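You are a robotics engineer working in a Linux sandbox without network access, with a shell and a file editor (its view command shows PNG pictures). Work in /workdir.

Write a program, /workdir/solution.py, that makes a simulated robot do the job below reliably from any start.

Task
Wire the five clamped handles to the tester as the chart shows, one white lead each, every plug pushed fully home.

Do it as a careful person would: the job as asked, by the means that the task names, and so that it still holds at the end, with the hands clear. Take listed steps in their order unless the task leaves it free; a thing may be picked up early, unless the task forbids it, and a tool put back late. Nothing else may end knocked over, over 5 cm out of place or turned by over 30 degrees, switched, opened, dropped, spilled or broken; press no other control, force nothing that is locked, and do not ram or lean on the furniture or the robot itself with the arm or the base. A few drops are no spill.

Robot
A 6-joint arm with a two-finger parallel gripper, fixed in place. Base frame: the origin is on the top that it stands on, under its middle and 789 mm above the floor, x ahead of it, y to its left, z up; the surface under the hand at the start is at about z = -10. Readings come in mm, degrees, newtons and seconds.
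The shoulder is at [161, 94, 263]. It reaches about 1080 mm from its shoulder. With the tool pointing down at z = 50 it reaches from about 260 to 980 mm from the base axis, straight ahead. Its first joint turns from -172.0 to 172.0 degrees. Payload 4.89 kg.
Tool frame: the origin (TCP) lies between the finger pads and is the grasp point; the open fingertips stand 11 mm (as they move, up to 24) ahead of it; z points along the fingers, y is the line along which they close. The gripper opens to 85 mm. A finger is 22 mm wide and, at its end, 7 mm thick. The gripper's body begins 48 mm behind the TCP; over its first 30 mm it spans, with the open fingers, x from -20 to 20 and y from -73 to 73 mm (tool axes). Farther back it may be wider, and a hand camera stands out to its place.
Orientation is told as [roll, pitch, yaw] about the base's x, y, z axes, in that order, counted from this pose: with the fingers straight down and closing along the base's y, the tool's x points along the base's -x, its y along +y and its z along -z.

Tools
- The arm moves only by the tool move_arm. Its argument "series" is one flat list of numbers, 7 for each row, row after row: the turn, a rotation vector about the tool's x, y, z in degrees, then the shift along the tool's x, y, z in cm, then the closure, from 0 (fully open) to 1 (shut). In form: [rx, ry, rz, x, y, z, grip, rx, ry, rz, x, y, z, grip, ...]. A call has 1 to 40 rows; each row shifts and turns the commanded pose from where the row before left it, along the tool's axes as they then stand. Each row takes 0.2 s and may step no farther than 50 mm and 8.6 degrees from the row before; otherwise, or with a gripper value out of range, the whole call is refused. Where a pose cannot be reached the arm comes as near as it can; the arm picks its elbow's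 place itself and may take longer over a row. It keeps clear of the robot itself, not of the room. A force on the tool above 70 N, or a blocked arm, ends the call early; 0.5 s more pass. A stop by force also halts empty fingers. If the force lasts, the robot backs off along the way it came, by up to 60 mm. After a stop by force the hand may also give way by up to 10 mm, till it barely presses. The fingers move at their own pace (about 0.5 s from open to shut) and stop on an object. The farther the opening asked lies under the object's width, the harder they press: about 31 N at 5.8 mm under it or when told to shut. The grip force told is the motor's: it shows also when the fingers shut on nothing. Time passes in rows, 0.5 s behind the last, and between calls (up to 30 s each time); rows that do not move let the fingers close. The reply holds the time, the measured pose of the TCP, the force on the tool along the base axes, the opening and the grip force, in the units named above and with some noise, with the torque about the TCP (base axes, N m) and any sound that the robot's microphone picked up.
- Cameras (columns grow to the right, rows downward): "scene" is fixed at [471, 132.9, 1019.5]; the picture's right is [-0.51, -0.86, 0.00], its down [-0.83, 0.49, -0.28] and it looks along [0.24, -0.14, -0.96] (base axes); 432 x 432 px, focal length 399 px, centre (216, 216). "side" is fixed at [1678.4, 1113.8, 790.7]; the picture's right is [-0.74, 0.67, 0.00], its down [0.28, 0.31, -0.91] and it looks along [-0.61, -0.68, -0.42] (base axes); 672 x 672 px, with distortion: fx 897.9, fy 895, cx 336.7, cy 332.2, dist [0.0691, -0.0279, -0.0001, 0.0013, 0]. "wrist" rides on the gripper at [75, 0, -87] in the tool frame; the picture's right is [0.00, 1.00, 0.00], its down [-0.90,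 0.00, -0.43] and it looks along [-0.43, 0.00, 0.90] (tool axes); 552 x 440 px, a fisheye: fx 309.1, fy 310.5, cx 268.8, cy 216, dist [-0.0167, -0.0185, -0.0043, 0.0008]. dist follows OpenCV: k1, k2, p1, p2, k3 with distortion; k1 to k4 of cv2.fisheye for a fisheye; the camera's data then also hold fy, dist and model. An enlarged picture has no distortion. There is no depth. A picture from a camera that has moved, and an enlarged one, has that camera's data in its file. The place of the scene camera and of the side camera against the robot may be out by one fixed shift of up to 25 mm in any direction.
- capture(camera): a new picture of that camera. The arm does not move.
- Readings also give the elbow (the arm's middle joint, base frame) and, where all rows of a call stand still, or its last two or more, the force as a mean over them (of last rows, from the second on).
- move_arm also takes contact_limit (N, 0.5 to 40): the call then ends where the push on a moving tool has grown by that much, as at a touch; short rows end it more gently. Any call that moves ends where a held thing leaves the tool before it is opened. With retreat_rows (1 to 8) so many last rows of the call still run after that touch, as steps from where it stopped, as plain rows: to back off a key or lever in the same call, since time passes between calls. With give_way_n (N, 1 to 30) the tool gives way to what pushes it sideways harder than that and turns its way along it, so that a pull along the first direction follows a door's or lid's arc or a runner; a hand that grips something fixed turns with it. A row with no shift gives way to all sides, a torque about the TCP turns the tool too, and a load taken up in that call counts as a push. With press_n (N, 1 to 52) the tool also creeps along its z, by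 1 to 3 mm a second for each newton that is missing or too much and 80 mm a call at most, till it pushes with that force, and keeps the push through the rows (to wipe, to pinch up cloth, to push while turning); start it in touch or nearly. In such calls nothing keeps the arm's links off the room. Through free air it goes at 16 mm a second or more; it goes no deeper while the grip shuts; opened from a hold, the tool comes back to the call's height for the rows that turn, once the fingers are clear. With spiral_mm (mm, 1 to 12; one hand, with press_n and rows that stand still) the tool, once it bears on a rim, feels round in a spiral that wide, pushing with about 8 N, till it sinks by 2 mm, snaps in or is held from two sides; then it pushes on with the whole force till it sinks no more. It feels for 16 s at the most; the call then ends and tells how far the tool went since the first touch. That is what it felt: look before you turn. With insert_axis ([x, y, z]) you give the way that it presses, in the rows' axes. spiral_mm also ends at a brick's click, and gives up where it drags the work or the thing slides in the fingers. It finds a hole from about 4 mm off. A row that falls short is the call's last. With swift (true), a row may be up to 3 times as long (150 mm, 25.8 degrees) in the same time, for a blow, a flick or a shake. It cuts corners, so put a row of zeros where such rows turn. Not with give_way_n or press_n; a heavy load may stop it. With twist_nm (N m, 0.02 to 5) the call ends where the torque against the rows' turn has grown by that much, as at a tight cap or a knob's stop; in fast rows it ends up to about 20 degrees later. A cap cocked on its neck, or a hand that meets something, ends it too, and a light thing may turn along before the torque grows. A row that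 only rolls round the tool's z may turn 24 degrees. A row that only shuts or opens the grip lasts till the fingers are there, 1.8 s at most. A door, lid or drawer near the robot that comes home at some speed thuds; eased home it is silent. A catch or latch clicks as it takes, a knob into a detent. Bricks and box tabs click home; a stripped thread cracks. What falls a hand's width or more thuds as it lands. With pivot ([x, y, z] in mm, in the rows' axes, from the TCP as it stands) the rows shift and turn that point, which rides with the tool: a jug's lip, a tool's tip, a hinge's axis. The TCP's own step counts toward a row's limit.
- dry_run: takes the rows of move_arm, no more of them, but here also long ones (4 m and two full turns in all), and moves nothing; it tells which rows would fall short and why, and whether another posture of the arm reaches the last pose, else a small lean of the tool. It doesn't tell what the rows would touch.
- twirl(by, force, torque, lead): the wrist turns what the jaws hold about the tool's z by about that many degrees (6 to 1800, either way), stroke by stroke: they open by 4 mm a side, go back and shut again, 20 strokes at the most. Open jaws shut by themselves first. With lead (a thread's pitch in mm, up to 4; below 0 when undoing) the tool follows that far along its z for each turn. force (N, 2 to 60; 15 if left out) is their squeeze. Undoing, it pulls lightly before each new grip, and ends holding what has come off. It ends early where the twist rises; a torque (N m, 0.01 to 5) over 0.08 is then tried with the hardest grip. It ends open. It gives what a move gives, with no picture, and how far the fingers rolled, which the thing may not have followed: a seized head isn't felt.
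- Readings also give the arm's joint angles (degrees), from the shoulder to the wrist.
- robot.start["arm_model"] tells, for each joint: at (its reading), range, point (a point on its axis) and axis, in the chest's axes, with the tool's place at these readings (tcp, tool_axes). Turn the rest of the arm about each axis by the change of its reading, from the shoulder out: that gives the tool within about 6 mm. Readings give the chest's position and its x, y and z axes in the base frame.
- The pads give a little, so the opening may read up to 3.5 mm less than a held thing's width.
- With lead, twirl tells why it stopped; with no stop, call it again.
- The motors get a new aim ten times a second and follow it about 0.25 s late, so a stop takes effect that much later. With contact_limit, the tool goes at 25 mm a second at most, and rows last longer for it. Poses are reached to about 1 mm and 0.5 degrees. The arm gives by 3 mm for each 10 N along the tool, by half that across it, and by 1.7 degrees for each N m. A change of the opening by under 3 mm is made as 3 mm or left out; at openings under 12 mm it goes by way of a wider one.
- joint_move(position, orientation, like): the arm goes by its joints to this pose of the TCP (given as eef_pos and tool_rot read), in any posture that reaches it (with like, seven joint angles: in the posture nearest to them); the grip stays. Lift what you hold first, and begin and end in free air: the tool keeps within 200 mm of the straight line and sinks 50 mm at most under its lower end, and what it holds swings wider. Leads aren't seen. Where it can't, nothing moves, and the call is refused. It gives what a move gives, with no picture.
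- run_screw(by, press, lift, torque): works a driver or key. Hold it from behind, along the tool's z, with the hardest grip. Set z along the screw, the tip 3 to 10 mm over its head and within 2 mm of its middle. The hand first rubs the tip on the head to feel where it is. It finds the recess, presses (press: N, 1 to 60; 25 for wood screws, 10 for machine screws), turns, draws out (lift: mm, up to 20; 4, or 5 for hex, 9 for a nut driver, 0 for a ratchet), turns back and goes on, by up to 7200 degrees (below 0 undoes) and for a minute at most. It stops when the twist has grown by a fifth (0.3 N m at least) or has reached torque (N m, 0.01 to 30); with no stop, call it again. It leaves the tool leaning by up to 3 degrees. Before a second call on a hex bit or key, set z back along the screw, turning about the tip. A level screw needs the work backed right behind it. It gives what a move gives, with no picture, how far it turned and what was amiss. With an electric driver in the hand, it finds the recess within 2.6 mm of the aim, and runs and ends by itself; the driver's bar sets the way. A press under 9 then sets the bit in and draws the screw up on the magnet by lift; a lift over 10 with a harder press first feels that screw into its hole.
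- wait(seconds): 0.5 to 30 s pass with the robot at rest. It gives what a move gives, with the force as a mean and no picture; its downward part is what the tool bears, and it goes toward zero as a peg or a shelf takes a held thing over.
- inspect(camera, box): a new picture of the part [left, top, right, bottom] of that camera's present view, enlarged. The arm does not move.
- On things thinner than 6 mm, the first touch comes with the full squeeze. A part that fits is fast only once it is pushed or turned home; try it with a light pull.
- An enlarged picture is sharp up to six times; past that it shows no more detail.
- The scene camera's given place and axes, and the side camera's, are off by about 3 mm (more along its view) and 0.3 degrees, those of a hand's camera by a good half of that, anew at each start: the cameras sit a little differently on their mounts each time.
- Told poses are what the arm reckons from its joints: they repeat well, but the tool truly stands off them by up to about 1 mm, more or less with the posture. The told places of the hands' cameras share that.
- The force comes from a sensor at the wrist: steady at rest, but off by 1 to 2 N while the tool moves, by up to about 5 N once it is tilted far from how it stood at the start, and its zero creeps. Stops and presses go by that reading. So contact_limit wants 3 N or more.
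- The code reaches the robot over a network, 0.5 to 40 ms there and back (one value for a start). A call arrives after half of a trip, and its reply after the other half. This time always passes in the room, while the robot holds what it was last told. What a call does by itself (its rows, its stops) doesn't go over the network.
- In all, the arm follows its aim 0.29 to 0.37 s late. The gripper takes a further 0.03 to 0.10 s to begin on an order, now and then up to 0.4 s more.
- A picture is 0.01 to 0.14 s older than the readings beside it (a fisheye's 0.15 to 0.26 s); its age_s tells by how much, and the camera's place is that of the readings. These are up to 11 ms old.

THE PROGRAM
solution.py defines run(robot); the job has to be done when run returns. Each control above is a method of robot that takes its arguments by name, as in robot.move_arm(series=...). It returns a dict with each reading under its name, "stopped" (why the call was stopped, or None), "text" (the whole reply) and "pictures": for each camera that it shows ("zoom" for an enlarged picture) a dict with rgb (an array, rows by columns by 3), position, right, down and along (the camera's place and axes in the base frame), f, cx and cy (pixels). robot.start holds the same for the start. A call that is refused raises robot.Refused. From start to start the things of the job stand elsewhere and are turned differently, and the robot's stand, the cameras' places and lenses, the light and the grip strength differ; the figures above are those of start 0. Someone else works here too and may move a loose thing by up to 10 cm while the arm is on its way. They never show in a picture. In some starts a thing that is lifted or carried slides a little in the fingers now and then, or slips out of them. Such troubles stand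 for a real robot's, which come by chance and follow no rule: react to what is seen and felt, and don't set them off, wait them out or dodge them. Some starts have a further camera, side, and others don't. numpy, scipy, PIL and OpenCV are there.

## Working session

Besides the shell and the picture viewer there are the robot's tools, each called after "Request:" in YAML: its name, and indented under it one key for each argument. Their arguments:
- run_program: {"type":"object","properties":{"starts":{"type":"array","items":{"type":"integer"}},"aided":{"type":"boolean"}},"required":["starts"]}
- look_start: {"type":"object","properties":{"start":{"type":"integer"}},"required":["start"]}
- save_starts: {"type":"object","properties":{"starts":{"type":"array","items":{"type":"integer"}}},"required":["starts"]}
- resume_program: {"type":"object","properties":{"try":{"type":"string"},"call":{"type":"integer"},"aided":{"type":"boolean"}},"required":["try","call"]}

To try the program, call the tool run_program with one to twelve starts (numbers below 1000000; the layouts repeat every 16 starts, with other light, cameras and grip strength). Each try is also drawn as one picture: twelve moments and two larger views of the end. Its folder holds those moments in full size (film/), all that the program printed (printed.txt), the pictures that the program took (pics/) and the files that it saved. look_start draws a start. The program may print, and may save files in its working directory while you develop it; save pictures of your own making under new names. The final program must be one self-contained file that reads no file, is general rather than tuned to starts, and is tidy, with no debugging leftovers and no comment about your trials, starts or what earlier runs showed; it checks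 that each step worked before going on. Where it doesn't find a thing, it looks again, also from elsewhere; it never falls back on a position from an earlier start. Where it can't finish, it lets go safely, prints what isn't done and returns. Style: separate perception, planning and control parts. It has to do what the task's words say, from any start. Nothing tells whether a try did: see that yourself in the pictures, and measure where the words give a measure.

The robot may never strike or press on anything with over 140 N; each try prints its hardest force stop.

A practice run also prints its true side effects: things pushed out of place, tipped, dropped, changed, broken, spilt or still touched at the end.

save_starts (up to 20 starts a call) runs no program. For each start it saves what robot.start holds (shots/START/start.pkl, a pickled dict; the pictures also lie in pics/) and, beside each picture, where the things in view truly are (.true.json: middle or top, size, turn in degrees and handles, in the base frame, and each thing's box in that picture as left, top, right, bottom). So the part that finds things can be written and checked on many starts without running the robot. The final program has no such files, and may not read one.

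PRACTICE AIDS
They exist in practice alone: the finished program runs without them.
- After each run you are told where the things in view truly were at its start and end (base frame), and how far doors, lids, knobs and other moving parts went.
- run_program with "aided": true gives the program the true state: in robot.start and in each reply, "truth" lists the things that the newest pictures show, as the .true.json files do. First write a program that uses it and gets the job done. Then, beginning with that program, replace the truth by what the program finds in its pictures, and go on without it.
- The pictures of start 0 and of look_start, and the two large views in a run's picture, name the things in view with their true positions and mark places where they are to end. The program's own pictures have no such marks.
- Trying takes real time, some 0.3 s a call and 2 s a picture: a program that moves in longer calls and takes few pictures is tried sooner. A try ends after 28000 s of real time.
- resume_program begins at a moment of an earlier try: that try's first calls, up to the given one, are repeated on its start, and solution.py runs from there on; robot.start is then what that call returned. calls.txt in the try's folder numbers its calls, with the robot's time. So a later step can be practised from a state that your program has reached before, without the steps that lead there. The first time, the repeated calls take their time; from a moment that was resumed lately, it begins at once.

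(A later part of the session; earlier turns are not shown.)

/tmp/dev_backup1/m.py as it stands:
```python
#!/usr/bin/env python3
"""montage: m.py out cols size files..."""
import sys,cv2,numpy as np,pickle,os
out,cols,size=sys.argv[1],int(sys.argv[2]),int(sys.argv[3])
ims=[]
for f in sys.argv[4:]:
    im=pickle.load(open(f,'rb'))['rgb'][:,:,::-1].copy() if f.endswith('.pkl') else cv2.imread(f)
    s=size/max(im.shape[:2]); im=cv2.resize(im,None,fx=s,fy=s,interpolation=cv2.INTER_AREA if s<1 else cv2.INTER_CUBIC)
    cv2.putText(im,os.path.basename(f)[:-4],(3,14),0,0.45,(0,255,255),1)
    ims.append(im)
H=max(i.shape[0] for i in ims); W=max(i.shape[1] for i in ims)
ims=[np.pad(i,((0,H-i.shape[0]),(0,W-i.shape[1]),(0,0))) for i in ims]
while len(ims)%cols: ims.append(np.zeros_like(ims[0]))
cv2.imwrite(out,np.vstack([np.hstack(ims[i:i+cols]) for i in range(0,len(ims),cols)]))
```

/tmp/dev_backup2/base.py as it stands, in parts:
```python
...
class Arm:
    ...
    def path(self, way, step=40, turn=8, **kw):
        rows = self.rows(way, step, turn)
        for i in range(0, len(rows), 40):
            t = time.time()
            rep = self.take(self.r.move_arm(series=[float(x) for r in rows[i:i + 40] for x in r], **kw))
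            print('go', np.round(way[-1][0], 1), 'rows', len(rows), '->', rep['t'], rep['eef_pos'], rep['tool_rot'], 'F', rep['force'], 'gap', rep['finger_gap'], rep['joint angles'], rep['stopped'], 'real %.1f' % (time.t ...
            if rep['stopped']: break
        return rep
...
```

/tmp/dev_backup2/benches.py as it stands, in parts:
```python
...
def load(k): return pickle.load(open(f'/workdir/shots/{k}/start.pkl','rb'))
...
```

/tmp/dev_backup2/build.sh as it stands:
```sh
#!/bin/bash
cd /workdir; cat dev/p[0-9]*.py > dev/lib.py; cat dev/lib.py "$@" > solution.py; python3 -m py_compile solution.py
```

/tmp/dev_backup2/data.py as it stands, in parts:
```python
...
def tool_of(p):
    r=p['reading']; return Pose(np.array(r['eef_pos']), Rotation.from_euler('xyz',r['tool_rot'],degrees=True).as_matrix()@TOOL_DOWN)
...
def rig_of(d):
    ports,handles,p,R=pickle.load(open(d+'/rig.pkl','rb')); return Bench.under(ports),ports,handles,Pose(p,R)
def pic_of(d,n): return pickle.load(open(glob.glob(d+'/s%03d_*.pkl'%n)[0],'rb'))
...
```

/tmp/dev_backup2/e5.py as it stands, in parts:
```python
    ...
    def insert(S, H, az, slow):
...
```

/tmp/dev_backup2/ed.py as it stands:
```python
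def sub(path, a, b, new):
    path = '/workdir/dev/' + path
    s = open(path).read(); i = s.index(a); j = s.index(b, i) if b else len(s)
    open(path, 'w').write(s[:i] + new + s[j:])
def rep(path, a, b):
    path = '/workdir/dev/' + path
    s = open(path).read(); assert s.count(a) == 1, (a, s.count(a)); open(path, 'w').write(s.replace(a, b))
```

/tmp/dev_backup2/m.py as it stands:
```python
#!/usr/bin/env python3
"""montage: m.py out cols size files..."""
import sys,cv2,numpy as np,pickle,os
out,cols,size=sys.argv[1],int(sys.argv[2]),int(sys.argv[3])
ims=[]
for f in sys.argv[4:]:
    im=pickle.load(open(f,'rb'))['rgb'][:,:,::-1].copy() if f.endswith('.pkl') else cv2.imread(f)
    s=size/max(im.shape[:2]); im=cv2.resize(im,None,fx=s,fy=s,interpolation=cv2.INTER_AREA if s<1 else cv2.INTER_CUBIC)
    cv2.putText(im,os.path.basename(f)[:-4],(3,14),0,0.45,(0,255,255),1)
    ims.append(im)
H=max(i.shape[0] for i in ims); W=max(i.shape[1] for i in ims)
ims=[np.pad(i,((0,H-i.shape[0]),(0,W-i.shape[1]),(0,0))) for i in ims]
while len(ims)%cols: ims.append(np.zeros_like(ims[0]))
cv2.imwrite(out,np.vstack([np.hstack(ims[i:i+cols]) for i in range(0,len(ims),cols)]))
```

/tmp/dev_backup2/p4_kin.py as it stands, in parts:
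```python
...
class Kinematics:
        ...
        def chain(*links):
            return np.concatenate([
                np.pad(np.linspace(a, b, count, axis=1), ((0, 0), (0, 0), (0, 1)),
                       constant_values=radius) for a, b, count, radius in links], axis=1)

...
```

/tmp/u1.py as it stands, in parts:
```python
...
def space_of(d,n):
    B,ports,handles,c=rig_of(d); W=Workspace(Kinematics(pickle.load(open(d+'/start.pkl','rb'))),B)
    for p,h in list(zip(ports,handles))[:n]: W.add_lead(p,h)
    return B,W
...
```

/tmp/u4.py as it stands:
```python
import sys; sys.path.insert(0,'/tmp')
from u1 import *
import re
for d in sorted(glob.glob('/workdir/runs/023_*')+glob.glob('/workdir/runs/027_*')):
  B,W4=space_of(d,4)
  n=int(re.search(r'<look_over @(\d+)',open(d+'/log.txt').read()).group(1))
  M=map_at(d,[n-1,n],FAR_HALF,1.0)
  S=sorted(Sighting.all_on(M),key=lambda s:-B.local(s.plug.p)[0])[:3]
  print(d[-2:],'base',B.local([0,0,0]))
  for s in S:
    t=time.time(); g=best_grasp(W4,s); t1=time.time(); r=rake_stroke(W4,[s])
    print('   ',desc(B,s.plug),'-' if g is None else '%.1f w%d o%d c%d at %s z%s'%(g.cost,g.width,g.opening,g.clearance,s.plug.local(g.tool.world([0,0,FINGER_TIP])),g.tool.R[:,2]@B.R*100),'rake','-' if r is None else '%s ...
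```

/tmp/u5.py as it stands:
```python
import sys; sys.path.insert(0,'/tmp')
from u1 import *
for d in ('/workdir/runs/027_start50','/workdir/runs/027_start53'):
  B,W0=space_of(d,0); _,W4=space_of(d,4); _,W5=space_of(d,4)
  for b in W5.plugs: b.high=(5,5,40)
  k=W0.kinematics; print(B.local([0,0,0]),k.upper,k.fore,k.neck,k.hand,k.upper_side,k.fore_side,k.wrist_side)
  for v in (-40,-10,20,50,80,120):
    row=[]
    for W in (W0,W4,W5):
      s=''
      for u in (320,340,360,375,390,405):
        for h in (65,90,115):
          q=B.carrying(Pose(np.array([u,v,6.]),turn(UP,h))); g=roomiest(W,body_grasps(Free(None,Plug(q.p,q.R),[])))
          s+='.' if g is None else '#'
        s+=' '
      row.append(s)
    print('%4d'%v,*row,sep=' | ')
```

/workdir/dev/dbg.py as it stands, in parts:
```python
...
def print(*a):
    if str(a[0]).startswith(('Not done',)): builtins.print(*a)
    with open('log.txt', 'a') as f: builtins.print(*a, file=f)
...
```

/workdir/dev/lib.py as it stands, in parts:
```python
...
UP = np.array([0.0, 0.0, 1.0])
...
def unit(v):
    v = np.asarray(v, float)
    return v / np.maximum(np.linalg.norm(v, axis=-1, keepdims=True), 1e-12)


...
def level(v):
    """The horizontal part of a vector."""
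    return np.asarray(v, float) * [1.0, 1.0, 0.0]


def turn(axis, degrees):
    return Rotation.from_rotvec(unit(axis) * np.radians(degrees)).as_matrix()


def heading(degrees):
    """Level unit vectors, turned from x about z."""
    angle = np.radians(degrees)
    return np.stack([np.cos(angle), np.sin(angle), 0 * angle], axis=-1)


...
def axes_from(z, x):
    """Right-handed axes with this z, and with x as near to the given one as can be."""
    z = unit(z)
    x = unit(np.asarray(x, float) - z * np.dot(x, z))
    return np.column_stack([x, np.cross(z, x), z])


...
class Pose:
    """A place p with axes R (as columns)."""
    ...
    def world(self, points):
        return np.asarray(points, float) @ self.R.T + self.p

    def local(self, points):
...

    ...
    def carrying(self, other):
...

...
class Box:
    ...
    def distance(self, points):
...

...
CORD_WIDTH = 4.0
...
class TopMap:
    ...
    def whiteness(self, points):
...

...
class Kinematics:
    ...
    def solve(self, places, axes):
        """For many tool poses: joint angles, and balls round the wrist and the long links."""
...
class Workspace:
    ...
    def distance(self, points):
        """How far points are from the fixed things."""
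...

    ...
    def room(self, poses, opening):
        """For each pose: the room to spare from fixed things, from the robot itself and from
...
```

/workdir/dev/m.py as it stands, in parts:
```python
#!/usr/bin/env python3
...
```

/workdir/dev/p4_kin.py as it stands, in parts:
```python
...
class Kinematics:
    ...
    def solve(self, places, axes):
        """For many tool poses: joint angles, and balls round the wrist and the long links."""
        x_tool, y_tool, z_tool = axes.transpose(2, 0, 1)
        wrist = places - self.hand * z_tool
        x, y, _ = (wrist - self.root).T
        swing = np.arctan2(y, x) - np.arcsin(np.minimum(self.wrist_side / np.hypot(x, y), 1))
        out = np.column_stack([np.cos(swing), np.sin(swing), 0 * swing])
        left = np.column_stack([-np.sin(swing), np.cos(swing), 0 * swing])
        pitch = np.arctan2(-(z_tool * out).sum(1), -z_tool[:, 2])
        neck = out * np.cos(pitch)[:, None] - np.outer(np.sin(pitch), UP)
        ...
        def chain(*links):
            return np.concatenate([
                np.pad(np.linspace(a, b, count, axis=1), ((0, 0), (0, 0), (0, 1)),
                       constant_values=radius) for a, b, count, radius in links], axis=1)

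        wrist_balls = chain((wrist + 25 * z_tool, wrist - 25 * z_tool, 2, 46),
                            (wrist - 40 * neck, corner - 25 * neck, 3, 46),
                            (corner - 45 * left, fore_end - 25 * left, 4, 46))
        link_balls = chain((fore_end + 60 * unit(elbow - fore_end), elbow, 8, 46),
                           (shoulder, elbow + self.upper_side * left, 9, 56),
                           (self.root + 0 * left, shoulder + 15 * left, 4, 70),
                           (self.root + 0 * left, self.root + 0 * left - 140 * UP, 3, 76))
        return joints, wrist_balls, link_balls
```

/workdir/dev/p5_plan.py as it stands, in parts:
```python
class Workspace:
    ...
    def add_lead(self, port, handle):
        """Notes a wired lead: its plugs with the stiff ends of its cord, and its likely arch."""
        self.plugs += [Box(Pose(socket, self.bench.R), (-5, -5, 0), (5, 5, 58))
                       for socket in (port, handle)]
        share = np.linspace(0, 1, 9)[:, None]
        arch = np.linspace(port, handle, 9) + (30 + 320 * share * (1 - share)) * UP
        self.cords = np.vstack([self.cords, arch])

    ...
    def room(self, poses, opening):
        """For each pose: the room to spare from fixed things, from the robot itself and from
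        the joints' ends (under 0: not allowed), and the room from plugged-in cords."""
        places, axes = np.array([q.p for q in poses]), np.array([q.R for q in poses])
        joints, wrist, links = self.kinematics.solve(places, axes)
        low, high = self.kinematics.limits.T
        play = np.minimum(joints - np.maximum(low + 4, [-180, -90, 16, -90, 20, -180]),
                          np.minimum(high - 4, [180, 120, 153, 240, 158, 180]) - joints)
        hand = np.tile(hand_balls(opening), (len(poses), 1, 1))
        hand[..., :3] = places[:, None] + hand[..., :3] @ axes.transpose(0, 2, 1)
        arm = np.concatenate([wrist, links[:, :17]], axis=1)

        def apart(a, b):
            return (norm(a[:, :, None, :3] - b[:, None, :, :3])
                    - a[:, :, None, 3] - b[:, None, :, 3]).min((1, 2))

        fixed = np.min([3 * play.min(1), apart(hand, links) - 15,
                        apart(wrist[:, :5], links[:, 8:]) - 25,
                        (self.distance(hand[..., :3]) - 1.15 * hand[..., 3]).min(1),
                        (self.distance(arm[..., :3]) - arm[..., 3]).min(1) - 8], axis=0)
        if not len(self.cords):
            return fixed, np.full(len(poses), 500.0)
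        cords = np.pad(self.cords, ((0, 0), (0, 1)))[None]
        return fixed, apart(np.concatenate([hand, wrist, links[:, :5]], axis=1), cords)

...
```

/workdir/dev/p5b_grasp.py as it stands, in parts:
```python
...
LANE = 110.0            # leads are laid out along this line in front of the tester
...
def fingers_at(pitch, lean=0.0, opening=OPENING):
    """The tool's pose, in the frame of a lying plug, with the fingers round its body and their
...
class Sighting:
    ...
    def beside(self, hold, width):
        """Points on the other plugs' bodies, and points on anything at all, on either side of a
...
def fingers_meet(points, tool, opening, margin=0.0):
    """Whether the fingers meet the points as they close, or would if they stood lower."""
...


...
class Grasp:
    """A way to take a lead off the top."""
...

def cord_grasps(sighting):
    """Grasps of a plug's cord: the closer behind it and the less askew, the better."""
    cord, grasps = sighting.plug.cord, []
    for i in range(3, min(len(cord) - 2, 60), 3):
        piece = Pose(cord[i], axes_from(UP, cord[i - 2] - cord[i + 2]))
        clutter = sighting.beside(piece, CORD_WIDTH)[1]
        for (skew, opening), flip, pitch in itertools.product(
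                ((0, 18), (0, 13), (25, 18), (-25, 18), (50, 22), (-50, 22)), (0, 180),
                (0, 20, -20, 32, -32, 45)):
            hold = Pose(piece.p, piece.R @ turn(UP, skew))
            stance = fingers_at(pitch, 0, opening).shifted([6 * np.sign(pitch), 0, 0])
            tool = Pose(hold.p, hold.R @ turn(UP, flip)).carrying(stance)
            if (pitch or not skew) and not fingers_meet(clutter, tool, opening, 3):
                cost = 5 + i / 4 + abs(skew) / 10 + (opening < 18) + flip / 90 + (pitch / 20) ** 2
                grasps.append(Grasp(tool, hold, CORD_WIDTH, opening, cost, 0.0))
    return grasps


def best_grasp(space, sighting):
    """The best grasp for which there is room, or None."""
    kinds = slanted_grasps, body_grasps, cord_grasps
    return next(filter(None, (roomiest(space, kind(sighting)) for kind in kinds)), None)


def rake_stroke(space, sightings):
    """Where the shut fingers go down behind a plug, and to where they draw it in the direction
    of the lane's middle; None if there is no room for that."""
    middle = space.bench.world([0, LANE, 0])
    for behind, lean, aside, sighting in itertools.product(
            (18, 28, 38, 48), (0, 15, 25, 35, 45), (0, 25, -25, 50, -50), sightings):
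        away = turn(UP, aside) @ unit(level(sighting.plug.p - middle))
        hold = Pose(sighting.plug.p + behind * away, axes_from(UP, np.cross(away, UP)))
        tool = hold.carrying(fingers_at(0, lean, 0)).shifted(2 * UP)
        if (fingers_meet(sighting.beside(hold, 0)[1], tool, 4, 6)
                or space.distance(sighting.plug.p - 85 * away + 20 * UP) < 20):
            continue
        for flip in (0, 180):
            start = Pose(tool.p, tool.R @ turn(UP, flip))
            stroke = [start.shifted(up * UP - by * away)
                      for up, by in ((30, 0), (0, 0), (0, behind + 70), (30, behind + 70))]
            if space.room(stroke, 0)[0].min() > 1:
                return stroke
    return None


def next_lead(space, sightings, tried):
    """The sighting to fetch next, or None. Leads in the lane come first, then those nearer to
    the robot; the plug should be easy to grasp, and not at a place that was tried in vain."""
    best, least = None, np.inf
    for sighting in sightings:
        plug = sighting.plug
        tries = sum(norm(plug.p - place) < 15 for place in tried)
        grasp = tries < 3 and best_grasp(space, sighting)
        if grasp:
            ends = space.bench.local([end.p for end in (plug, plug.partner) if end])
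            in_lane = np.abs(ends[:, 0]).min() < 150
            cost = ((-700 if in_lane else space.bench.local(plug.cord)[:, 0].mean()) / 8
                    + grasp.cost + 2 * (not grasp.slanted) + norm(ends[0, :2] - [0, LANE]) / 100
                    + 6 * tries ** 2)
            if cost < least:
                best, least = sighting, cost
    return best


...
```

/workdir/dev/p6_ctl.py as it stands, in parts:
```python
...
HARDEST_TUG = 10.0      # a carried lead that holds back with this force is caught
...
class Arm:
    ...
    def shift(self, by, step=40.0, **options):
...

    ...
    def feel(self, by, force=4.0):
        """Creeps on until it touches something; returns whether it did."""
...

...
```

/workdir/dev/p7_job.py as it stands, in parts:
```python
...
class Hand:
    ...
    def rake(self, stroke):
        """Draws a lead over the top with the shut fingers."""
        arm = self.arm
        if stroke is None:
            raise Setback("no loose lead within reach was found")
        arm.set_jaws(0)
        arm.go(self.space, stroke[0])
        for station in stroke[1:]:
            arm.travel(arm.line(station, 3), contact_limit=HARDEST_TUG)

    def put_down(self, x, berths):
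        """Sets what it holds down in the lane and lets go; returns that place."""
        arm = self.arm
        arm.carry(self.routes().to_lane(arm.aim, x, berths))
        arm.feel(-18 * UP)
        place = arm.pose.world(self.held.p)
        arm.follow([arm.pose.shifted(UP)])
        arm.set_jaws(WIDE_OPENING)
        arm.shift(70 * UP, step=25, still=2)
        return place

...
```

```bash
cd /workdir && grep -B5 "SETBACK\|<close_on" runs/029_start55/log.txt | cut -c1-150 | sed 's/^ *//' | awk 'NR%7!=5 && NR%7!=0'; grep -B4 "close_on.* w4 " runs/022_start35/log.txt | cut -c1-150| sed 's/^ *//'
```

```text
#18 t33.5 r25 n14 4.0 [353.1  51.7  31.6] F [-0.3 -0.3  0.3] g 18.0 J6 147.0 the forearm leant on something, up to 45 N
#19 t34.4 r26 n1 4.0 [353.2  51.7  31.7] F [-0.2 -0.2  0.4] g 18.0 J6 147.0 the forearm leant on something, up to 49 N
#20 t35.3 r27 n1  [349.4  52.1  31.3] F [-0.2 -0.5 -0.3] g 18.0 J6 147.0 the forearm leant on something, up to 49 N
#21 t36.4 r28 n1  [349.5  52.1  31.3] F [-0.2 -0.6 -0.2] g 0.0 J6 147.0
!!SETBACK close_on @22 the fingers did not close on the lead alone
#32 t49.1 r39 n1  [284.1  45.3  40.8] F [-1.  -0.6  0.9] g 22.0 J6 67.0
#33 t52.2 r43 n14 4.0 [283.7  45.3  26.7] F [-1.9 -0.6  1.9] g 22.0 J6 67.0 stopped in row 13: touch
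#34 t53.1 r43 n1  [283.8  45.3  26.7] F [-1.2 -0.2  1. ] g 22.0 J6 67.0
#35 t54.2 r46 n1  [284.   44.9  27.4] F [-0.6 -0.4  2.2] g 0.3 J6 67.0
!!SETBACK close_on @36 the fingers did not close on the lead alone
#46 t66.3 r61 n1  [322.3 -27.1  40.9] F [-1.2 -0.2  0.9] g 18.3 J6 66.7
#47 t69.3 r63 n14 4.0 [322.4 -26.7  26.9] F [-2.  -0.3  1.9] g 18.3 J6 66.8 stopped in row 13: touch
#48 t70.2 r64 n1  [322.4 -26.9  27. ] F [-1.2 -0.4  0.6] g 18.3 J6 66.7
#49 t71.5 r66 n1  [322.4 -26.8  27.1] F [-1.1 -0.1  0.9] g 0.9 J6 66.8
!!SETBACK close_on @50 the fingers did not close on the lead alone
#60 t88.8 r81 n1  [277.   46.1  38.9] F [-2.  -0.7  0.6] g 22.0 J6 -145.5
#61 t91.8 r86 n14 4.0 [277.   46.2  25.3] F [-1.8 -0.6  1.7] g 22.0 J6 -145.5 stopped in row 12: touch
#62 t92.7 r88 n1  [276.5  47.   25.1] F [-1.8 -0.6  1.2] g 22.0 J6 -145.8
#63 t93.8 r91 n1  [276.5  47.6  26.7] F [-1.8  0.1  3.5] g 0.0 J6 -145.8
!!SETBACK close_on @64 the fingers did not close on the lead alone
#73 t105.8 r105 n3  [321.7 -24.3  42.3] F [-1.6 -0.7  0.4] g 18.0 J6 -115.7
#74 t106.7 r105 n1  [322.2 -25.   39.4] F [-1.5 -0.6  0.8] g 18.0 J6 -116.2
#75 t109.8 r108 n14 4.0 [322.1 -24.7  25.4] F [-1.8 -1.3  1.8] g 18.0 J6 -116.2 stopped in row 13: touch
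#76 t110.7 r108 n1  [322.1 -24.7  25.4] F [-1.8 -1.2  1.4] g 18.0 J6 -116.2
<close_on @77  move(325,-33 h112 z[ 0.3 -0.7 -0.7] w4 o18 c0 cost25.1) Pose([-7.1  0.  20.2] 135.0) 
#90 t128.2 r137 n1  [259.8  21.7  40.3] F [-1.6 -0.8  0.9] g 18.0 J6 -118.3
#91 t131.3 r143 n14 4.0 [259.9  21.7  25.3] F [-1.5 -1.2  1.9] g 18.0 J6 -118.3 stopped in row 13: touch
#92 t132.2 r145 n1  [259.8  21.9  25.3] F [-1.7 -0.6  0.9] g 18.0 J6 -119.0
#93 t133.5 r148 n1  [259.8  21.9  25.2] F [-1.5 -0.9  1.1] g 0.0 J6 -119.0
!!SETBACK close_on @94 the fingers did not close on the lead alone
#104 t145.7 r167 n1  [267.  -24.6  41. ] F [-0.4  0.   0.4] g 22.0 J6 -94.6
#105 t148.4 r172 n14 4.0 [267.4 -24.9  29.9] F [-1.7 -0.5  1.8] g 22.0 J6 -94.6 stopped in row 11: touch
#106 t149.8 r176 n7 4.0 [267.9 -24.7  29.8] F [-1.8 -0.   2.4] g 22.0 J6 -94.6 stopped in row 4: touch
#107 t150.8 r178 n1  [267.2 -24.7  29.6] F [-0.5  0.5  3.8] g 22.0 J6 -95.2
<close_on @108  move(267,-25 h-88 z[ 0.  -0.3 -0.9] w4 o22 c0 cost25.2) Pose([-7.7 -0.  22.3] 70.1) 
#121 t175.9 r216 n1  [292.  -82.3  41. ] F [ 0.6 -0.9 -0.1] g 22.0 J6 95.2
#122 t179.0 r221 n14 4.0 [292.4 -82.3  26.4] F [ 0.4 -0.6  0.8] g 22.0 J6 95.2 stopped in row 13: touch
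#123 t179.9 r222 n1  [292.3 -82.3  26.4] F [ 0.9 -0.8  0.5] g 22.0 J6 95.8
#124 t181.2 r225 n1  [292.3 -82.3  26.4] F [ 0.5 -0.8  0.1] g 0.0 J6 95.8
!!SETBACK close_on @125 the fingers did not close on the lead alone
#144 t257.7 r344 n1  [-212.5   39.1   38. ] F [-0.1  0.1  0.5] g 17.8 J6 120.8
#145 t260.4 r345 n14 4.0 [-212.6   39.    24.4] F [ 0.  -0.4  0.7] g 17.8 J6 120.8 stopped in row 11: touch
#146 t261.3 r346 n1  [-213.4   39.3   25.3] F [-0.3  0.2  0.4] g 17.8 J6 121.3
#147 t262.3 r347 n1  [-213.4   39.3   25.2] F [-0.3  0.1  0.3] g 1.5 J6 121.3
<close_on @147  move(-213,39 h34 z[ 0.  0. -1.] w4 o18 c0 cost5.8) Pose([ 0.2  0.  19.2] 90.2) 
--
#375 t679.2 r1016 n1  [293.1  -1.5  38.7] F [-0.7  0.   0.4] g 17.8 J6 56.9 the forearm leant on something, up to 5 N
#376 t682.6 r1027 n14 4.0 [295.3  -2.4  25.1] F [-0.8 -0.3  0. ] g 17.8 J6 56.9 the forearm leant on something, up to 41 N
#377 t683.5 r1030 n1  [293.4  -1.7  26.6] F [-0.  -0.1 -0.4] g 17.8 J6 57.0 the forearm leant on something, up to 37 N
#378 t684.5 r1036 n1  [293.5  -1.7  26.2] F [-0.1 -0.3  0.5] g 2.2 J6 57.0 the forearm leant on something, up to 10 N
<close_on @378  move(293,-1 h109 z[ 0.  0. -1.] w4 o18 c0 cost8.6) Pose([ 1.  -0.  20.2] 90.1) 
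```

```bash
cd /workdir && sed -n 17,22p runs/029_start55/calls.txt | cut -c1-250; cat > /tmp/u6.py <<'E'
import sys; sys.path.insert(0,'/tmp')
from u1 import *
d='/workdir/runs/029_start55'; B,W=space_of(d,0)
p=pic_of(d,23); t=tool_of(p); print(p['reading'], t.R[:,2]@B.R*100, W.room([t],18))
j,w,l=W.kinematics.solve(t.p[None],t.R[None]); print(j)
for b in np.vstack([w[0],l[0,:10]]):
    D=[f.distance(b[:3])-b[3] for f in W.fixtures]; print(B.local(b[:3]),b[3],np.argmin(D),round(min(D)))
E
python3 /tmp/u6.py; ls runs/029_start55/s02*; python3 dev/m.py v/a.png 2 800 runs/029_start55/s023*.pkl runs/029_start55/s024*.pkl
```

```text
17 30.0 s move_arm
18 33.5 s move_arm
19 34.4 s move_arm
20 35.3 s move_arm
21 36.4 s move_arm
22 37.5 s move_arm
{'eef_pos': [1013.6, 122.0, 21.6], 'tool_rot': [-0.1, 19.8, -148.9], 'finger_gap': 18.0, 'joint angles': [-3.6, 77.0, 0.0, 33.6, 127.1, 78.8, 147.0], 't': 37.5} [ 29.  17. -94.] (array([6.]), array([500.]))
[[ -4.  77.  34. 127.  79. 147.]]
[285.  16. 235.] 46.0 5 143
[271.   8. 282.] 46.0 5 147
[240.  15. 248.] 46.0 5 114
[199.  19. 236.] 46.0 5 88
[159.  23. 224.] 46.0 5 73
[178. -24. 231.] 46.0 5 44
[175. -59. 231.] 46.0 5 22
[172. -95. 231.] 46.0 5 15
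[ 168. -130.  231.] 46.0 5 14
[ 115. -101.  252.] 46.0 5 25
[ 70. -98. 268.] 46.0 5 41
[ 26. -95. 285.] 46.0 5 58
[-18. -91. 302.] 46.0 5 75
[-63. -88. 318.] 46.0 5 91
[-107.  -84.  335.] 46.0 6 77
[-151.  -81.  352.] 46.0 6 72
[-195.  -78.  368.] 46.0 6 83
[-595.   99.  273.] 56.0 13 112
[-543.   94.  285.] 56.0 13 124
runs/029_start55/s023_side_overview.pkl
runs/029_start55/s024_scene_overview.pkl
runs/029_start55/s028_wrist_look_over.pkl
runs/029_start55/s029_wrist_look_over.pkl
```

View /workdir/v/a.png

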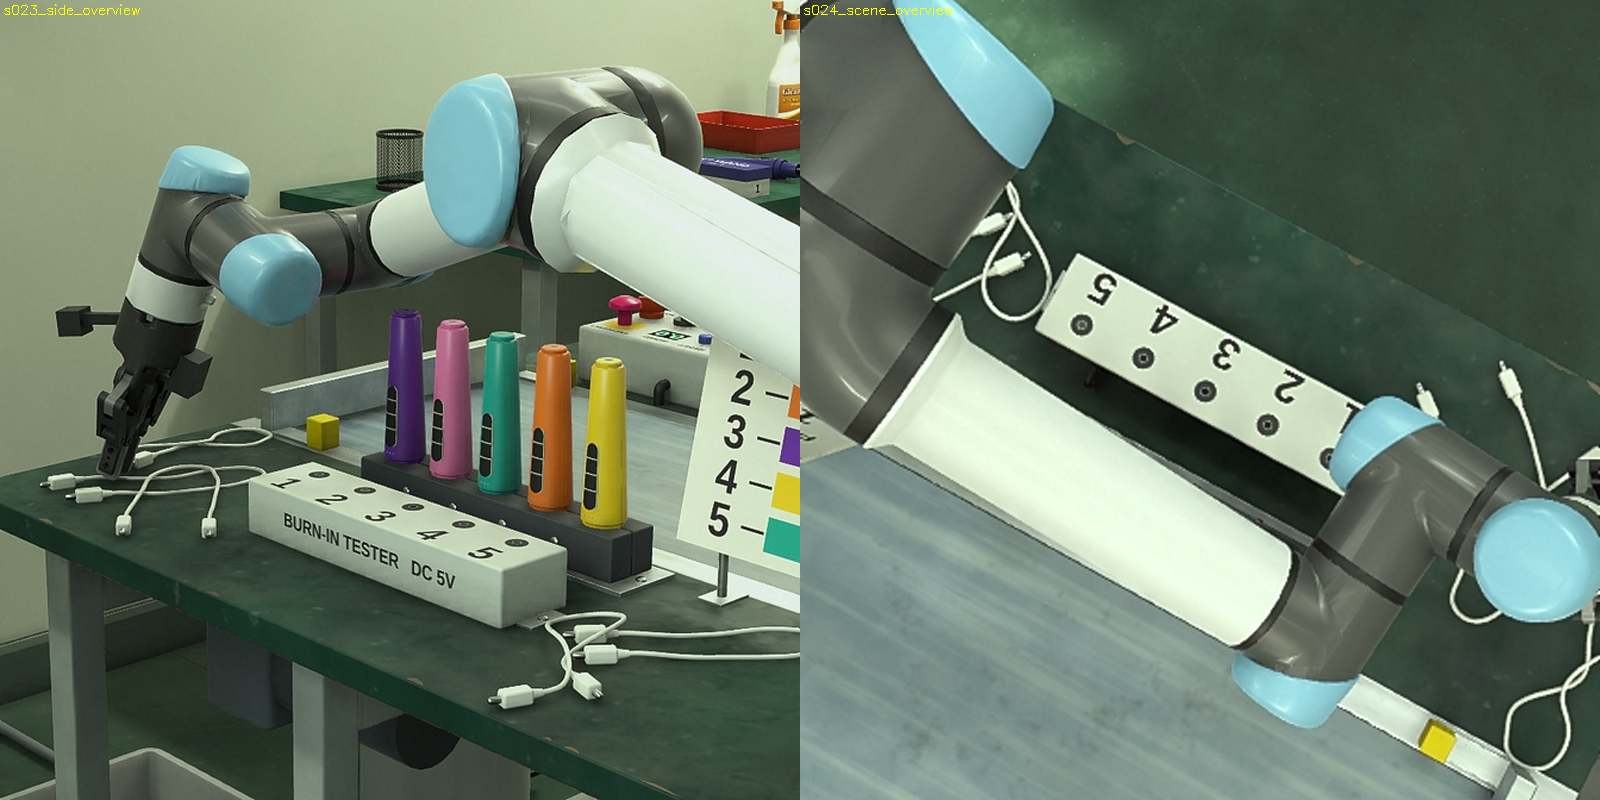

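```bash
cd /workdir && grep -H "leant" runs/*/log.txt | sed 's/ \+/ /g' | cut -c1-170 | head -20; cat > /tmp/u7.py <<'E'
import sys; sys.path.insert(0,'/tmp')
from u1 import *
import re
R=[]
for d in sorted(glob.glob('/workdir/runs/02[2379]_*')):
    L=open(d+'/log.txt').read().split('\n'); B,ports,handles,c=rig_of(d); _,W=space_of(d,0); wired=0
    for i,l in enumerate(L):
        if l.startswith('Port'): wired+=1
        m=re.search(r'close_on @(\d+)',l)
        if not m: continue
        n=int(m.group(1)); f=[g for k in (range(n-8,n) if '029' not in d else [n+1]) for g in glob.glob(d+'/s%03d_*.pkl'%k)]
        if not f: continue
        t=tool_of(pickle.load(open(f[-1],'rb')))
        P=np.array(re.search(r'\[(.*?)\] F',L[i-3]).group(1).split(),float)
        if P[0]<150: continue
        t=Pose(B.world(P),t.R); j,w,k=W.kinematics.solve(t.p[None],t.R[None])
        a=k[0,0,:3]; e=k[0,7,:3]; ax=unit(e-a); a=a-60*ax; left=unit(np.cross(ax,UP)); up=np.cross(left,ax)
        F=Pose(a,np.column_stack([ax,left,up]))
        pts=[h+10*heading(q) for h in handles for q in range(0,360,30)]+[h+36*UP for h in handles[:wired]]
        loc=F.local(pts); dist=np.sqrt(np.minimum(loc[:,0],0)**2+loc[:,1]**2+loc[:,2]**2); q=dist.argmin()
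        R.append((dist[q],d[-11:],n,wired,P,loc[q],W.room([t],18)[0],'LEANT' if any('leant' in x for x in L[i-6:i]) else ''))
for r in sorted(R,key=lambda r:r[0])[:22]: print('%.0f'%r[0],*r[1:])
E
python3 /tmp/u7.py
```

```text
runs/006_start0/log.txt: #55 t80.9 r125 n15 [552.2, 6.3, 70.4] [-11.9, 30.4, -69.8] F [0.3, 0.3, -0.8] M [-0.04, 0.12, 0.05] g 26.0 ['the forearm leant on something, up t
runs/006_start0/log.txt: #56 t81.8 r125 n3 [552.6, 6.5, 71.5] [-11.1, 30.5, -69.0] F [0.0, 0.1, -0.8] M [-0.01, 0.07, 0.04] g 26.0 ['the forearm leant on something, up to
runs/006_start0/log.txt: #57 t84.2 r127 n40 {'contact_limit': 4} [558.2, 10.9, 82.8] [-10.1, 30.5, -67.9] F [-0.2, 0.0, -1.5] M [0.06, 0.09, 0.02] g 26.0 ['the forearm le
runs/006_start0/log.txt: #58 t85.2 r128 n3 [535.9, 5.6, 83.4] [-7.8, 34.3, -65.9] F [-0.2, 0.4, -0.8] M [-0.04, 0.06, 0.04] g 26.0 ['the forearm leant on something, up to
runs/016_start39/log.txt: #370 t709.6 r1146 n14 4.0 [317.8 90.1 28.9] F [-0.4 -0.4 3.2] g 26.4 J6 107.3 the forearm leant on something, up to 33 N stopped in row 13: touc
runs/016_start39/log.txt: #371 t710.4 r1149 n1 [316.3 91.7 29.2] F [-0.4 -0.7 2.2] g 26.4 J6 106.9 the forearm leant on something, up to 11 N
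runs/016_start39/log.txt: #372 t711.6 r1152 n1 [316.5 92.7 29.5] F [-0.4 -0.8 1.3] g 12.0 J6 106.9 the forearm leant on something, up to 9 N
runs/016_start39/log.txt: #373 t712.6 r1156 n2 [315.9 92.7 53.5] F [-0.7 -0.9 1.3] g 12.0 J6 106.9 the forearm leant on something, up to 10 N
runs/022_start32/log.txt: #271 t522.6 r694 n3 [260.3 9.4 42.1] F [ 0.1 -1.3 -0.2] g 26.0 J6 12.2 the forearm leant on something, up to 7 N
runs/022_start32/log.txt: #272 t523.5 r696 n1 [260.6 8.1 38.6] F [-0.2 -0.9 -0.3] g 26.0 J6 12.6 the forearm leant on something, up to 11 N
runs/022_start32/log.txt: #273 t526.9 r704 n14 4.0 [265.3 8.8 30.6] F [-0.6 -0.9 -0.5] g 26.0 J6 12.6 the forearm leant on something, up to 58 N
runs/022_start32/log.txt: #274 t527.8 r706 n1 4.0 [265.3 8.8 30.5] F [-0.3 -0.6 -0.5] g 26.0 J6 12.6 the forearm leant on something, up to 59 N
runs/022_start32/log.txt: #275 t528.7 r709 n1 [260.2 8.3 31. ] F [-0.1 -1. -0.9] g 26.0 J6 12.6 the forearm leant on something, up to 59 N
runs/022_start32/log.txt: #276 t529.7 r711 n1 [260.2 8.4 31.2] F [ 0. -0.8 -1.1] g 12.1 J6 12.6 the forearm leant on something, up to 10 N
runs/022_start32/log.txt: #277 t530.8 r714 n2 [259.9 8. 54.6] F [-0.2 -0.9 -1.4] g 12.1 J6 12.6 the forearm leant on something, up to 8 N
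runs/022_start34/log.txt: #605 t1163.5 r1674 n5 [358.8 18. 47.2] F [0.3 0.2 0.5] g 19.6 J6 104.2 the forearm leant on something, up to 33 N
runs/022_start34/log.txt: #606 t1164.4 r1676 n1 [359. 20.2 46.7] F [0.2 0.2 0.2] g 19.6 J6 104.0 the forearm leant on something, up to 54 N
runs/022_start34/log.txt: #607 t1168.8 r1687 n14 4.0 [367.2 1.9 50.2] F [ 0.1 0.5 -0.2] g 19.6 J6 103.2 the forearm leant on something, up to 94 N stopped in row 14: the 
runs/022_start34/log.txt: #608 t1174.9 r1699 n25 4.0 [368.3 -5.7 49.6] F [-0.4 0.1 0.5] g 19.6 J6 103.8 the forearm leant on something, up to 90 N stopped in row 25: the 
runs/022_start35/log.txt: #375 t679.2 r1016 n1 [293.1 -1.5 38.7] F [-0.7 0. 0.4] g 17.8 J6 56.9 the forearm leant on something, up to 5 N
57 022_start35 378 3 [295.  -2.  25.] [ 38. -11. -56.] [4.] LEANT
59 022_start32 276 3 [265.   9.  30.] [ -3. -13. -58.] [17.] LEANT
61 029_start55 22 0 [349.  52.  31.] [ 21.   0. -61.] [7.] LEANT
67 022_start34 623 4 [362.  27.  28.] [124.  60. -31.] [0.] 
71 023_start44 197 2 [231.  81.  26.] [ 71.  51. -49.] [5.] 
73 022_start34 545 3 [291.  56.  28.] [ 31.  65. -34.] [8.] 
75 029_start55 50 0 [322. -27.  27.] [ 48. -56. -50.] [6.] 
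81 022_start34 608 4 [359.  20.  47.] [114.  65. -48.] [9.] LEANT
81 027_start48 278 3 [261.   6.  29.] [ 56.  27. -77.] [6.] 
83 027_start55 195 2 [184.  73.  26.] [122.  14. -81.] [9.] 
85 027_start50 471 4 [336.  14.  29.] [ 55. -84. -10.] [10.] 
88 022_start36 436 4 [319.  54.  26.] [ 41. -73. -50.] [11.] 
90 023_start41 270 2 [205.  83.  27.] [ 90.  68. -59.] [10.] 
91 023_start43 327 4 [344. 138.  28.] [ 49. -81. -41.] [12.] 
92 022_start35 258 2 [220. 144.  28.] [-20. -88. -15.] [8.] 
96 027_start51 398 3 [264.  65.  26.] [ 34. -69. -67.] [11.] 
97 022_start35 363 3 [268.  41.  43.] [ 38. -52. -82.] [4.] 
101 023_start45 387 4 [352. 101.  28.] [ 42. -96. -31.] [11.] 
102 023_start46 278 3 [296. -47.  30.] [ 96.  63. -79.] [14.] 
103 027_start50 420 4 [324.  35.  28.] [ 35. -94. -43.] [13.] 
104 027_start50 446 4 [324.  35.  28.] [ 37. -94. -44.] [12.] 
105 027_start55 268 3 [317. 109.  26.] [ 68. -90. -55.] [11.] 
```

```bash
cd /workdir/dev && cat > e.py <<'E'
from ed import *
K='p4_kin.py'; P='p5_plan.py'
sub(K,'        link_balls = chain(',None,'''        forearm_balls = chain((fore_end, elbow, 13, 57))
        trunk_balls = chain((shoulder, elbow + self.upper_side * left, 9, 56),
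                            (self.root + 0 * left, shoulder + 15 * left, 4, 70),
                            (self.root + 0 * left, self.root + 0 * left - 140 * UP, 3, 76))
        return joints, wrist_balls, forearm_balls, trunk_balls


''')
rep(K,'"""For many tool poses: joint angles, and balls round the wrist and the long links."""','''"""For many tool poses: the joint angles, and balls round the wrist, round the forearm,
        and round the upper arm and its foot."""''')
rep(P,'joints, wrist, links =','joints, wrist, forearm, trunk =')
rep(P,'[wrist, links[:, :17]]','[wrist, forearm, trunk[:, :9]]')
sub(P,'        fixed = np.min([3 * play','                        (self.distance(hand','''        fixed = np.min([3 * play.min(1), apart(hand, forearm[:, 2:]) - 4,
                        apart(hand, trunk) - 15, apart(wrist[:, :5], trunk) - 25,
''')
rep(P,'[hand, wrist, links[:, :5]]','[hand, wrist, forearm[:, 2:8]]')
rep(P,'(5, 5, 58)','(5, 5, 39)')
rep(P,'its plugs with the stiff ends of its cord, and its likely arch','its plugs, and the likely arch of its cord')
E
python3 e.py; cd ..; dev/build.sh dev/dbg.py; sed -i 's/j,w,k=W/j,w,k,_=W/; s/a=a-60\*ax; //; s/W.room(\[t\],18)\[0\]/space_of(d,wired)[1].room([t],18)[0]/' /tmp/u7.py; python3 /tmp/u7.py | head -12; python3 /tmp/u4.py | cut -c1-130 | grep -v "w12.*rake" -B1 | grep -v "^--"; sed -i 's/for W in (W0,W4,W5)/for W in (W0,W4)/' /tmp/u5.py; python3 /tmp/u5.py
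```

```text
57 022_start35 378 3 [295.  -2.  25.] [ 38. -11. -56.] [-12.] LEANT
59 022_start32 276 3 [265.   9.  30.] [ -3. -13. -58.] [-11.] LEANT
61 029_start55 22 0 [349.  52.  31.] [ 21.   0. -61.] [-4.] LEANT
67 022_start34 623 4 [362.  27.  28.] [124.  60. -31.] [-11.] 
71 023_start44 197 2 [231.  81.  26.] [ 71.  51. -49.] [0.] 
73 022_start34 545 3 [291.  56.  28.] [ 31.  65. -34.] [-11.] 
75 029_start55 50 0 [322. -27.  27.] [ 48. -56. -50.] [3.] 
81 022_start34 608 4 [359.  20.  47.] [114.  65. -48.] [3.] LEANT
81 027_start48 278 3 [261.   6.  29.] [ 56.  27. -77.] [6.] 
83 027_start55 195 2 [184.  73.  26.] [122.  14. -81.] [9.] 
85 027_start50 471 4 [336.  14.  29.] [ 55. -84. -10.] [10.] 
88 022_start36 436 4 [319.  54.  26.] [ 41. -73. -50.] [11.] 
40 base [-658.   30.    8.]
    | ([403. 117.] 87 c309+) | 26.2 w4 o22 c0 at [-79.  -5.   2.] z[ 54. -46. -71.] | rake | - | 0.7 0.3
    | ([354. -43.] 102 c228+) | 12.2 w12 o20 c1 at [-1.  2.  6.] z[ 31. -66. -69.] | rake | - | 0.3 0.1
41 base [-675.  -46.    4.]
    | ([396.  87.] 72 c351+) | 26.4 w4 o22 c0 at [-69.  -9.   2.] z[ 49. -51. -71.] | rake | - | 0.7 0.3
    | ([321.  23.] 71 c258+) | 7.0 w12 o20 c1 at [-1.  0.  1.] z[ 14. -32. -94.] | rake | - | 0.3 0.1
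42 base [-649.   36.    3.]
    | ([294.  78.] 104 c351+) | 5.4 w12 o26 c1 at [-0.  1.  3.] z[ -6.  65. -76.] | rake | - | 0.0 0.1
43 base [-650.   38.    7.]
    | ([421.  93.] 65 c252+) | 25.2 w4 o22 c0 at [-115.   -8.   -0.] z[ 29. -44. -85.] | rake | - | 0.6 0.3
    | ([303.  47.] 88 c351+) | 0.7 w12 o26 c1 at [-1.  0. -3.] z[ -1. -26. -97.] | rake | - | 0.3 0.1
44 base [-650.   35.   10.]
    | ([324. 126.] 80 c354+) | 1.1 w12 o26 c1 at [ 0.  0. -4.] z[ 12.  -2. -99.] | rake | - | 0.3 0.1
45 base [-659.   44.    6.]
    | ([346.  86.] 98 c351+) | 2.5 w12 o26 c1 at [-2.  0.  2.] z[ 17. -48. -86.] | rake | - | 0.2 0.1
46 base [-638.   26.    6.]
    | ([340.  13.] 49 c291) | 5.9 w12 o20 c1 at [ 2. -1.  3.] z[ 17.  51. -84.] | rake | [351. -13.   5.] z[ 17. -39. -91.] | 0.3 
47 base [-648.   49.    3.]
    | ([329. 123.] 85 c357+) | 1.1 w12 o26 c1 at [ 0.  0. -4.] z[ 12.  -1. -99.] | rake | [357. 124.   4.] z[ 26.   1. -97.] | 0.3
48 base [-663.   59.   11.]
    | ([342.  67.] 98 c345+) | 3.6 w12 o20 c1 at [-9.  0. -1.] z[ 15. -24. -96.] | rake | - | 0.2 0.1
49 base [-657.   37.    6.]
    | ([423.  81.] 94 c345+) | - | rake | - | 0.6 0.3
    | ([319. 136.] 59 c348+) | 1.1 w12 o26 c1 at [ 0.  0. -4.] z[ 10.  -6. -99.] | rake | [347. 138.   4.] z[ 26.   2. -97.] | 0.3
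50 base [-672.  -39.    3.]
    | ([364.  26.] 74 c165) | 16.6 w4 o18 c0 at [-120.   16.   -0.] z[ 22.  48. -85.] | rake | - | 0.4 0.3
    | ([ 355. -100.] 95 c36) | - | rake | - | 0.3 0.2
    | ([343.   2.] 125 c144) | 9.4 w12 o17 c1 at [-2.  0. -1.] z[ 29. -41. -87.] | rake | - | 0.2 0.1
51 base [-664.   38.    4.]
    | ([403.  24.] 62 c348+) | - | rake | - | 0.5 0.3
    | ([368.  27.] 97 c348+) | 9.2 w12 o20 c1 at [-2.  1.  5.] z[ 37. -46. -81.] | rake | - | 0.3 0.1
    | ([283.  30.] 110 c348+) | 10.6 w4 o18 c0 at [-38.   1.  -0.] z[ 17. -50. -85.] | rake | - | 0.4 0.2
52 base [-667.   68.    0.]
    | ([409.  58.] 80 c348+) | - | rake | - | 0.7 0.3
    | ([329.  78.] 99 c351+) | 1.5 w12 o26 c1 at [-1.  0. -1.] z[ 16. -24. -96.] | rake | [351.  47.   5.] z[ 24. -35. -91.] | 0.3
53 base [-677.   46.   10.]
    | ([400.  76.] 77 c345+) | 23.4 w4 o22 c0 at [-59. -12.  -0.] z[ 44. -29. -85.] | rake | - | 0.6 0.3
    | ([344. -23.] 83 c114) | 11.3 w12 o20 c1 at [-2.  1.  5.] z[ 25. -53. -81.] | rake | - | 0.3 0.1
54 base [-649.   30.    9.]
    | ([419.  79.] 96 c351+) | - | rake | - | 0.7 0.3
    | ([311. -46.] 122 c132) | 8.1 w12 o20 c1 at [-2. -1.  3.] z[  8. -54. -84.] | rake | - | 0.3 0.1
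55 base [-667.  -34.    9.]
    | ([398.  16.] 117 c399) | - | rake | - | 0.3 0.2
[-672.  -39.    3.] 425.0097965103679 392.05905156690966 100.01030000000002 242.07995 137.95016999999999 6.982299999999999 134.13795
 -40 | ### ### ### #.# ..# ...  | ### ### ..# #.# ..# ... 
 -10 | ### ### ### ### ..# ...  | ### ### .## ..# ... ... 
  20 | ### ### ### .## ..# ..#  | ### ### .## .## ..# ..# 
  50 | ### ### ### ### ..# ...  | ### ### ### .## ..# ... 
  80 | ### ### ### ### ..# ...  | ### ### ### #.# ..# ... 
 120 | ### ### ### ### #.# ...  | ### ### ### ### #.# ... 
[-677.   46.   10.] 424.9870479432288 391.9313533275229 100.00328000000003 242.05112000000003 137.97044 7.03468 134.00428
 -40 | ### ### #.# #.# ..# ..#  | ### ### ..# ..# ... ... 
 -10 | ### ### .## ..# ..# ..#  | ### ### .## ..# ... ... 
  20 | ### ### ### .## ..# ..#  | ### ### .## .## ..# ..# 
  50 | ### ### ### ### ..# ..#  | ### ### ### ### ..# ..# 
  80 | ### ### ### ### ..# ..#  | ### ### ### ### ..# ..# 
 120 | ### ### ### ### #.# ...  | ### ### ### ### #.# ... 
```

```bash
cd /workdir && cat > /tmp/u6.py <<'E'
import sys; sys.path.insert(0,'/tmp')
from u1 import *
d='/workdir/runs/022_start34'; B,W=space_of(d,4)
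p=pic_of(d,609); t=tool_of(p); print(B.local(t.p), t.R[:,2]@B.R*100, W.room([t],18))
for t in (t,Pose(B.world([358.8,18,47.2]),t.R)):
  j,w,l,_=W.kinematics.solve(t.p[None],t.R[None]); print(j,W.room([t],18))
  for b in np.vstack([w[0,-2:],l[0,:6]]):
    D=[f.distance(b[:3]) for f in W.fixtures+W.plugs]; print(B.local(b[:3]),b[3],np.argmin(D),round(min(D)))
E
python3 /tmp/u6.py; grep "close_on @\(623\|545\)" runs/022_start34/log.txt
```

```text
[368.  -6.  50.] [ 36.  14. -92.] (array([-15.]), array([4.]))
[[-12.  78.  30. 128.  79. 104.]] (array([-15.]), array([4.]))
[ 170. -141.  238.] 46.0 20 59
[ 165. -176.  238.] 46.0 20 81
[ 168. -152.  238.] 57.0 20 64
[ 137. -148.  248.] 57.0 20 50
[ 107. -144.  258.] 57.0 20 53
[  76. -139.  267.] 57.0 16 58
[  45. -135.  277.] 57.0 16 65
[  14. -131.  287.] 57.0 16 83
[[-11.  76.  35. 131.  79. 105.]] (array([-31.]), array([-12.]))
[ 163. -120.  235.] 46.0 20 43
[ 159. -156.  235.] 46.0 20 61
[ 162. -131.  235.] 57.0 20 46
[ 131. -128.  246.] 57.0 20 34
[ 101. -124.  258.] 57.0 20 44
[  70. -121.  269.] 57.0 16 51
[  40. -118.  280.] 57.0 16 63
[   9. -115.  291.] 57.0 16 85
   <close_on @545  SLANT(293,69 h68 z[ 0.1  0.5 -0.9] w12 o26 c0 cost5.2) Pose([-0.  -0.  26.8] 60.5) 
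   <close_on @623  move(365,27 h69 z[ 0.3  0.4 -0.9] w12 o26 c0 cost6.2) Pose([-10.3   0.   20.6] 60.1) 
```

```bash
cd /workdir/dev && cat > e.py <<'E'
from ed import *
G='p5b_grasp.py'; J='p7_job.py'; C='p6_ctl.py'; P='p5_plan.py'
rep(P,'(-5, -5, 0), (5, 5, 39)','(-4, -4, 0), (4, 4, 35)')
sub(G,'def cord_grasps(','def best_grasp(','''def cord_grasps(sighting):
    """Grasps of a plug's cord: the closer behind it and the more upright, the better."""
    cord, grasps = sighting.plug.cord, []
    for i in range(3, min(len(cord) - 2, 60), 2):
        piece = Pose(cord[i], axes_from(UP, cord[i - 2] - cord[i + 2]))
        clutter = sighting.beside(piece, CORD_WIDTH)[1]
        for flip, (opening, risk), pitch in itertools.product(
                (0, 180), ((18, 5), (13, 7)), (0, 8, -8)):
            tool = Pose(piece.p, piece.R @ turn(UP, flip)).carrying(fingers_at(pitch, 0, opening))
            if not fingers_meet(clutter, tool, opening, 3):
                cost = i / 4 + flip / 90 + risk + abs(pitch) / 2
                grasps.append(Grasp(tool, piece, CORD_WIDTH, opening, cost, 0.3))
    return grasps


''')
sub(G,'def rake_stroke(','def next_lead(','''def rake_stroke(space, sightings):
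    """The stations at which the shut fingers go down behind a cord and draw it a little way
    towards the lane's middle; None if there is no room for that."""
    middle = space.bench.world([0, LANE, 0])
    footprint = [(x, y, 0) for x in range(-13, 14, 2) for y in range(-10, 11, 2)]
    for lean, aside, sighting in itertools.product((0, 12, 24, 36), (0, 25, -25, 50), sightings):
        for place in sighting.plug.cord[6:60:3]:
            away = turn(UP, aside) @ unit(level(place - middle))
            landing = Pose(place + 17 * away, axes_from(UP, np.cross(away, UP)))
            if sighting.top.whiteness(landing.world(footprint)).max() > 0.6:
                continue
            tool = landing.carrying(fingers_at(0, lean, 0))
            for flip in (0, 180):
                stroke = [Pose(tool.p + up * UP - by * away, tool.R @ turn(UP, flip))
                          for up, by in ((15, 0), (0, 0), (0, 45), (0, 90))]
                if space.room(stroke, 0)[0].min() > 1:
                    return stroke
    return None


''')
sub(J,'        for station in stroke[1:]:','    def put_down(','''        arm.feel(-21 * UP)
        arm.shift(stroke[-1].p - stroke[1].p, step=5, contact_limit=HARDEST_TUG)

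''')
E
python3 e.py; cd ..; dev/build.sh dev/dbg.py;  python3 /tmp/u4.py | cut -c1-150 | grep -A2 base | grep -v "^--" | sed 's/ at .*rake/ rake/'
```

```text
40 base [-658.   30.    8.]
    | ([403. 117.] 87 c309+) | - | rake | - | 0.5 0.4
    | ([363. 118.] 88 c387+) | 6.3 w12 o20 c1 rake | - | 0.3 0.3
41 base [-675.  -46.    4.]
    | ([396.  87.] 72 c351+) | - | rake | - | 0.4 0.4
    | ([337.  73.] 101 c351+) | 4.4 w12 o20 c1 rake | - | 0.3 0.3
42 base [-649.   36.    3.]
    | ([377. 134.] 55 c297+) | 4.2 w12 o26 c1 rake | [373.  91.   1.] z[ 21.  -1. -98.] | 0.3 0.1
    | ([327. 143.] 84 c408+) | 1.1 w12 o26 c1 rake | [340. 104.   1.] z[ 21.  -0. -98.] | 0.3 0.1
43 base [-650.   38.    7.]
    | ([421.  93.] 65 c252+) | - | rake | [418.  49.   4.] z[ 50. -31. -81.] | 0.4 0.3
    | ([348. 143.] 77 c378+) | 2.9 w12 o20 c1 rake | [356. 104.   1.] z[ 21.  -0. -98.] | 0.3 0.1
44 base [-650.   35.   10.]
    | ([366.  13.] -8 c351+) | 10.1 w12 o20 c1 rake | - | 0.3 0.1
    | ([363. 119.] 80 c354+) | 3.2 w12 o20 c1 rake | [370.  73.   3.] z[ 35. -20. -91.] | 0.3 0.1
45 base [-659.   44.    6.]
    | ([398. 110.] 87 c348+) | 8.6 w12 o20 c1 rake | - | 0.3 0.4
    | ([371.  68.] 108 c348+) | 5.5 w12 o20 c1 rake | - | 0.2 0.1
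46 base [-638.   26.    6.]
    | ([401.  80.] 83 c348+) | 9.6 w12 o20 c1 rake | - | 0.3 0.4
    | ([368.  84.] 102 c345+) | 3.6 w12 o20 c1 rake | - | 0.3 0.2
47 base [-648.   49.    3.]
    | ([355.  64.] 115 c354+) | 1.4 w12 o26 c1 rake | - | 0.3 0.4
    | ([339.  26.] 90 c354+) | 4.5 w12 o26 c5 rake | - | 0.3 0.2
48 base [-663.   59.   11.]
    | ([359.  94.] 96 c348+) | 4.4 w12 o20 c1 rake | - | 0.2 0.2
    | ([358. 129.] 112 c348+) | 2.5 w12 o26 c1 rake | - | 0.2 0.4
49 base [-657.   37.    6.]
    | ([423.  81.] 94 c345+) | - | rake | - | 0.4 0.2
    | ([376. 110.] 95 c345+) | 6.3 w12 o20 c1 rake | [381.   8.   4.] z[ 46. -37. -81.] | 0.3 0.2
50 base [-672.  -39.    3.]
    | ([364.  26.] 74 c165) | - | rake | - | 0.3 0.1
    | ([ 355. -100.] 95 c36) | 9.1 w12 o20 c1 rake | - | 0.3 0.1
51 base [-664.   38.    4.]
    | ([403.  24.] 62 c348+) | - | rake | - | 0.4 0.3
    | ([368.  27.] 97 c348+) | 9.2 w12 o20 c1 rake | - | 0.3 0.1
52 base [-667.   68.    0.]
    | ([409.  58.] 80 c348+) | - | rake | - | 0.4 0.4
    | ([371.  60.] 83 c348+) | 7.4 w12 o20 c1 rake | - | 0.3 0.1
53 base [-677.   46.   10.]
    | ([400.  76.] 77 c345+) | - | rake | - | 0.3 0.4
    | ([370.  75.] 101 c345+) | 7.4 w12 o20 c1 rake | - | 0.3 0.2
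54 base [-649.   30.    9.]
    | ([419.  79.] 96 c351+) | - | rake | - | 0.4 0.3
    | ([329. 113.] 76 c351+) | 1.2 w12 o26 c1 rake | - | 0.3 0.2
55 base [-667.  -34.    9.]
    | ([398.  16.] 117 c399) | - | rake | - | 0.2 0.3
    | ([378.   8.] 105 c219) | 13.4 w12 o20 c1 rake | - | 0.1 0.1
```

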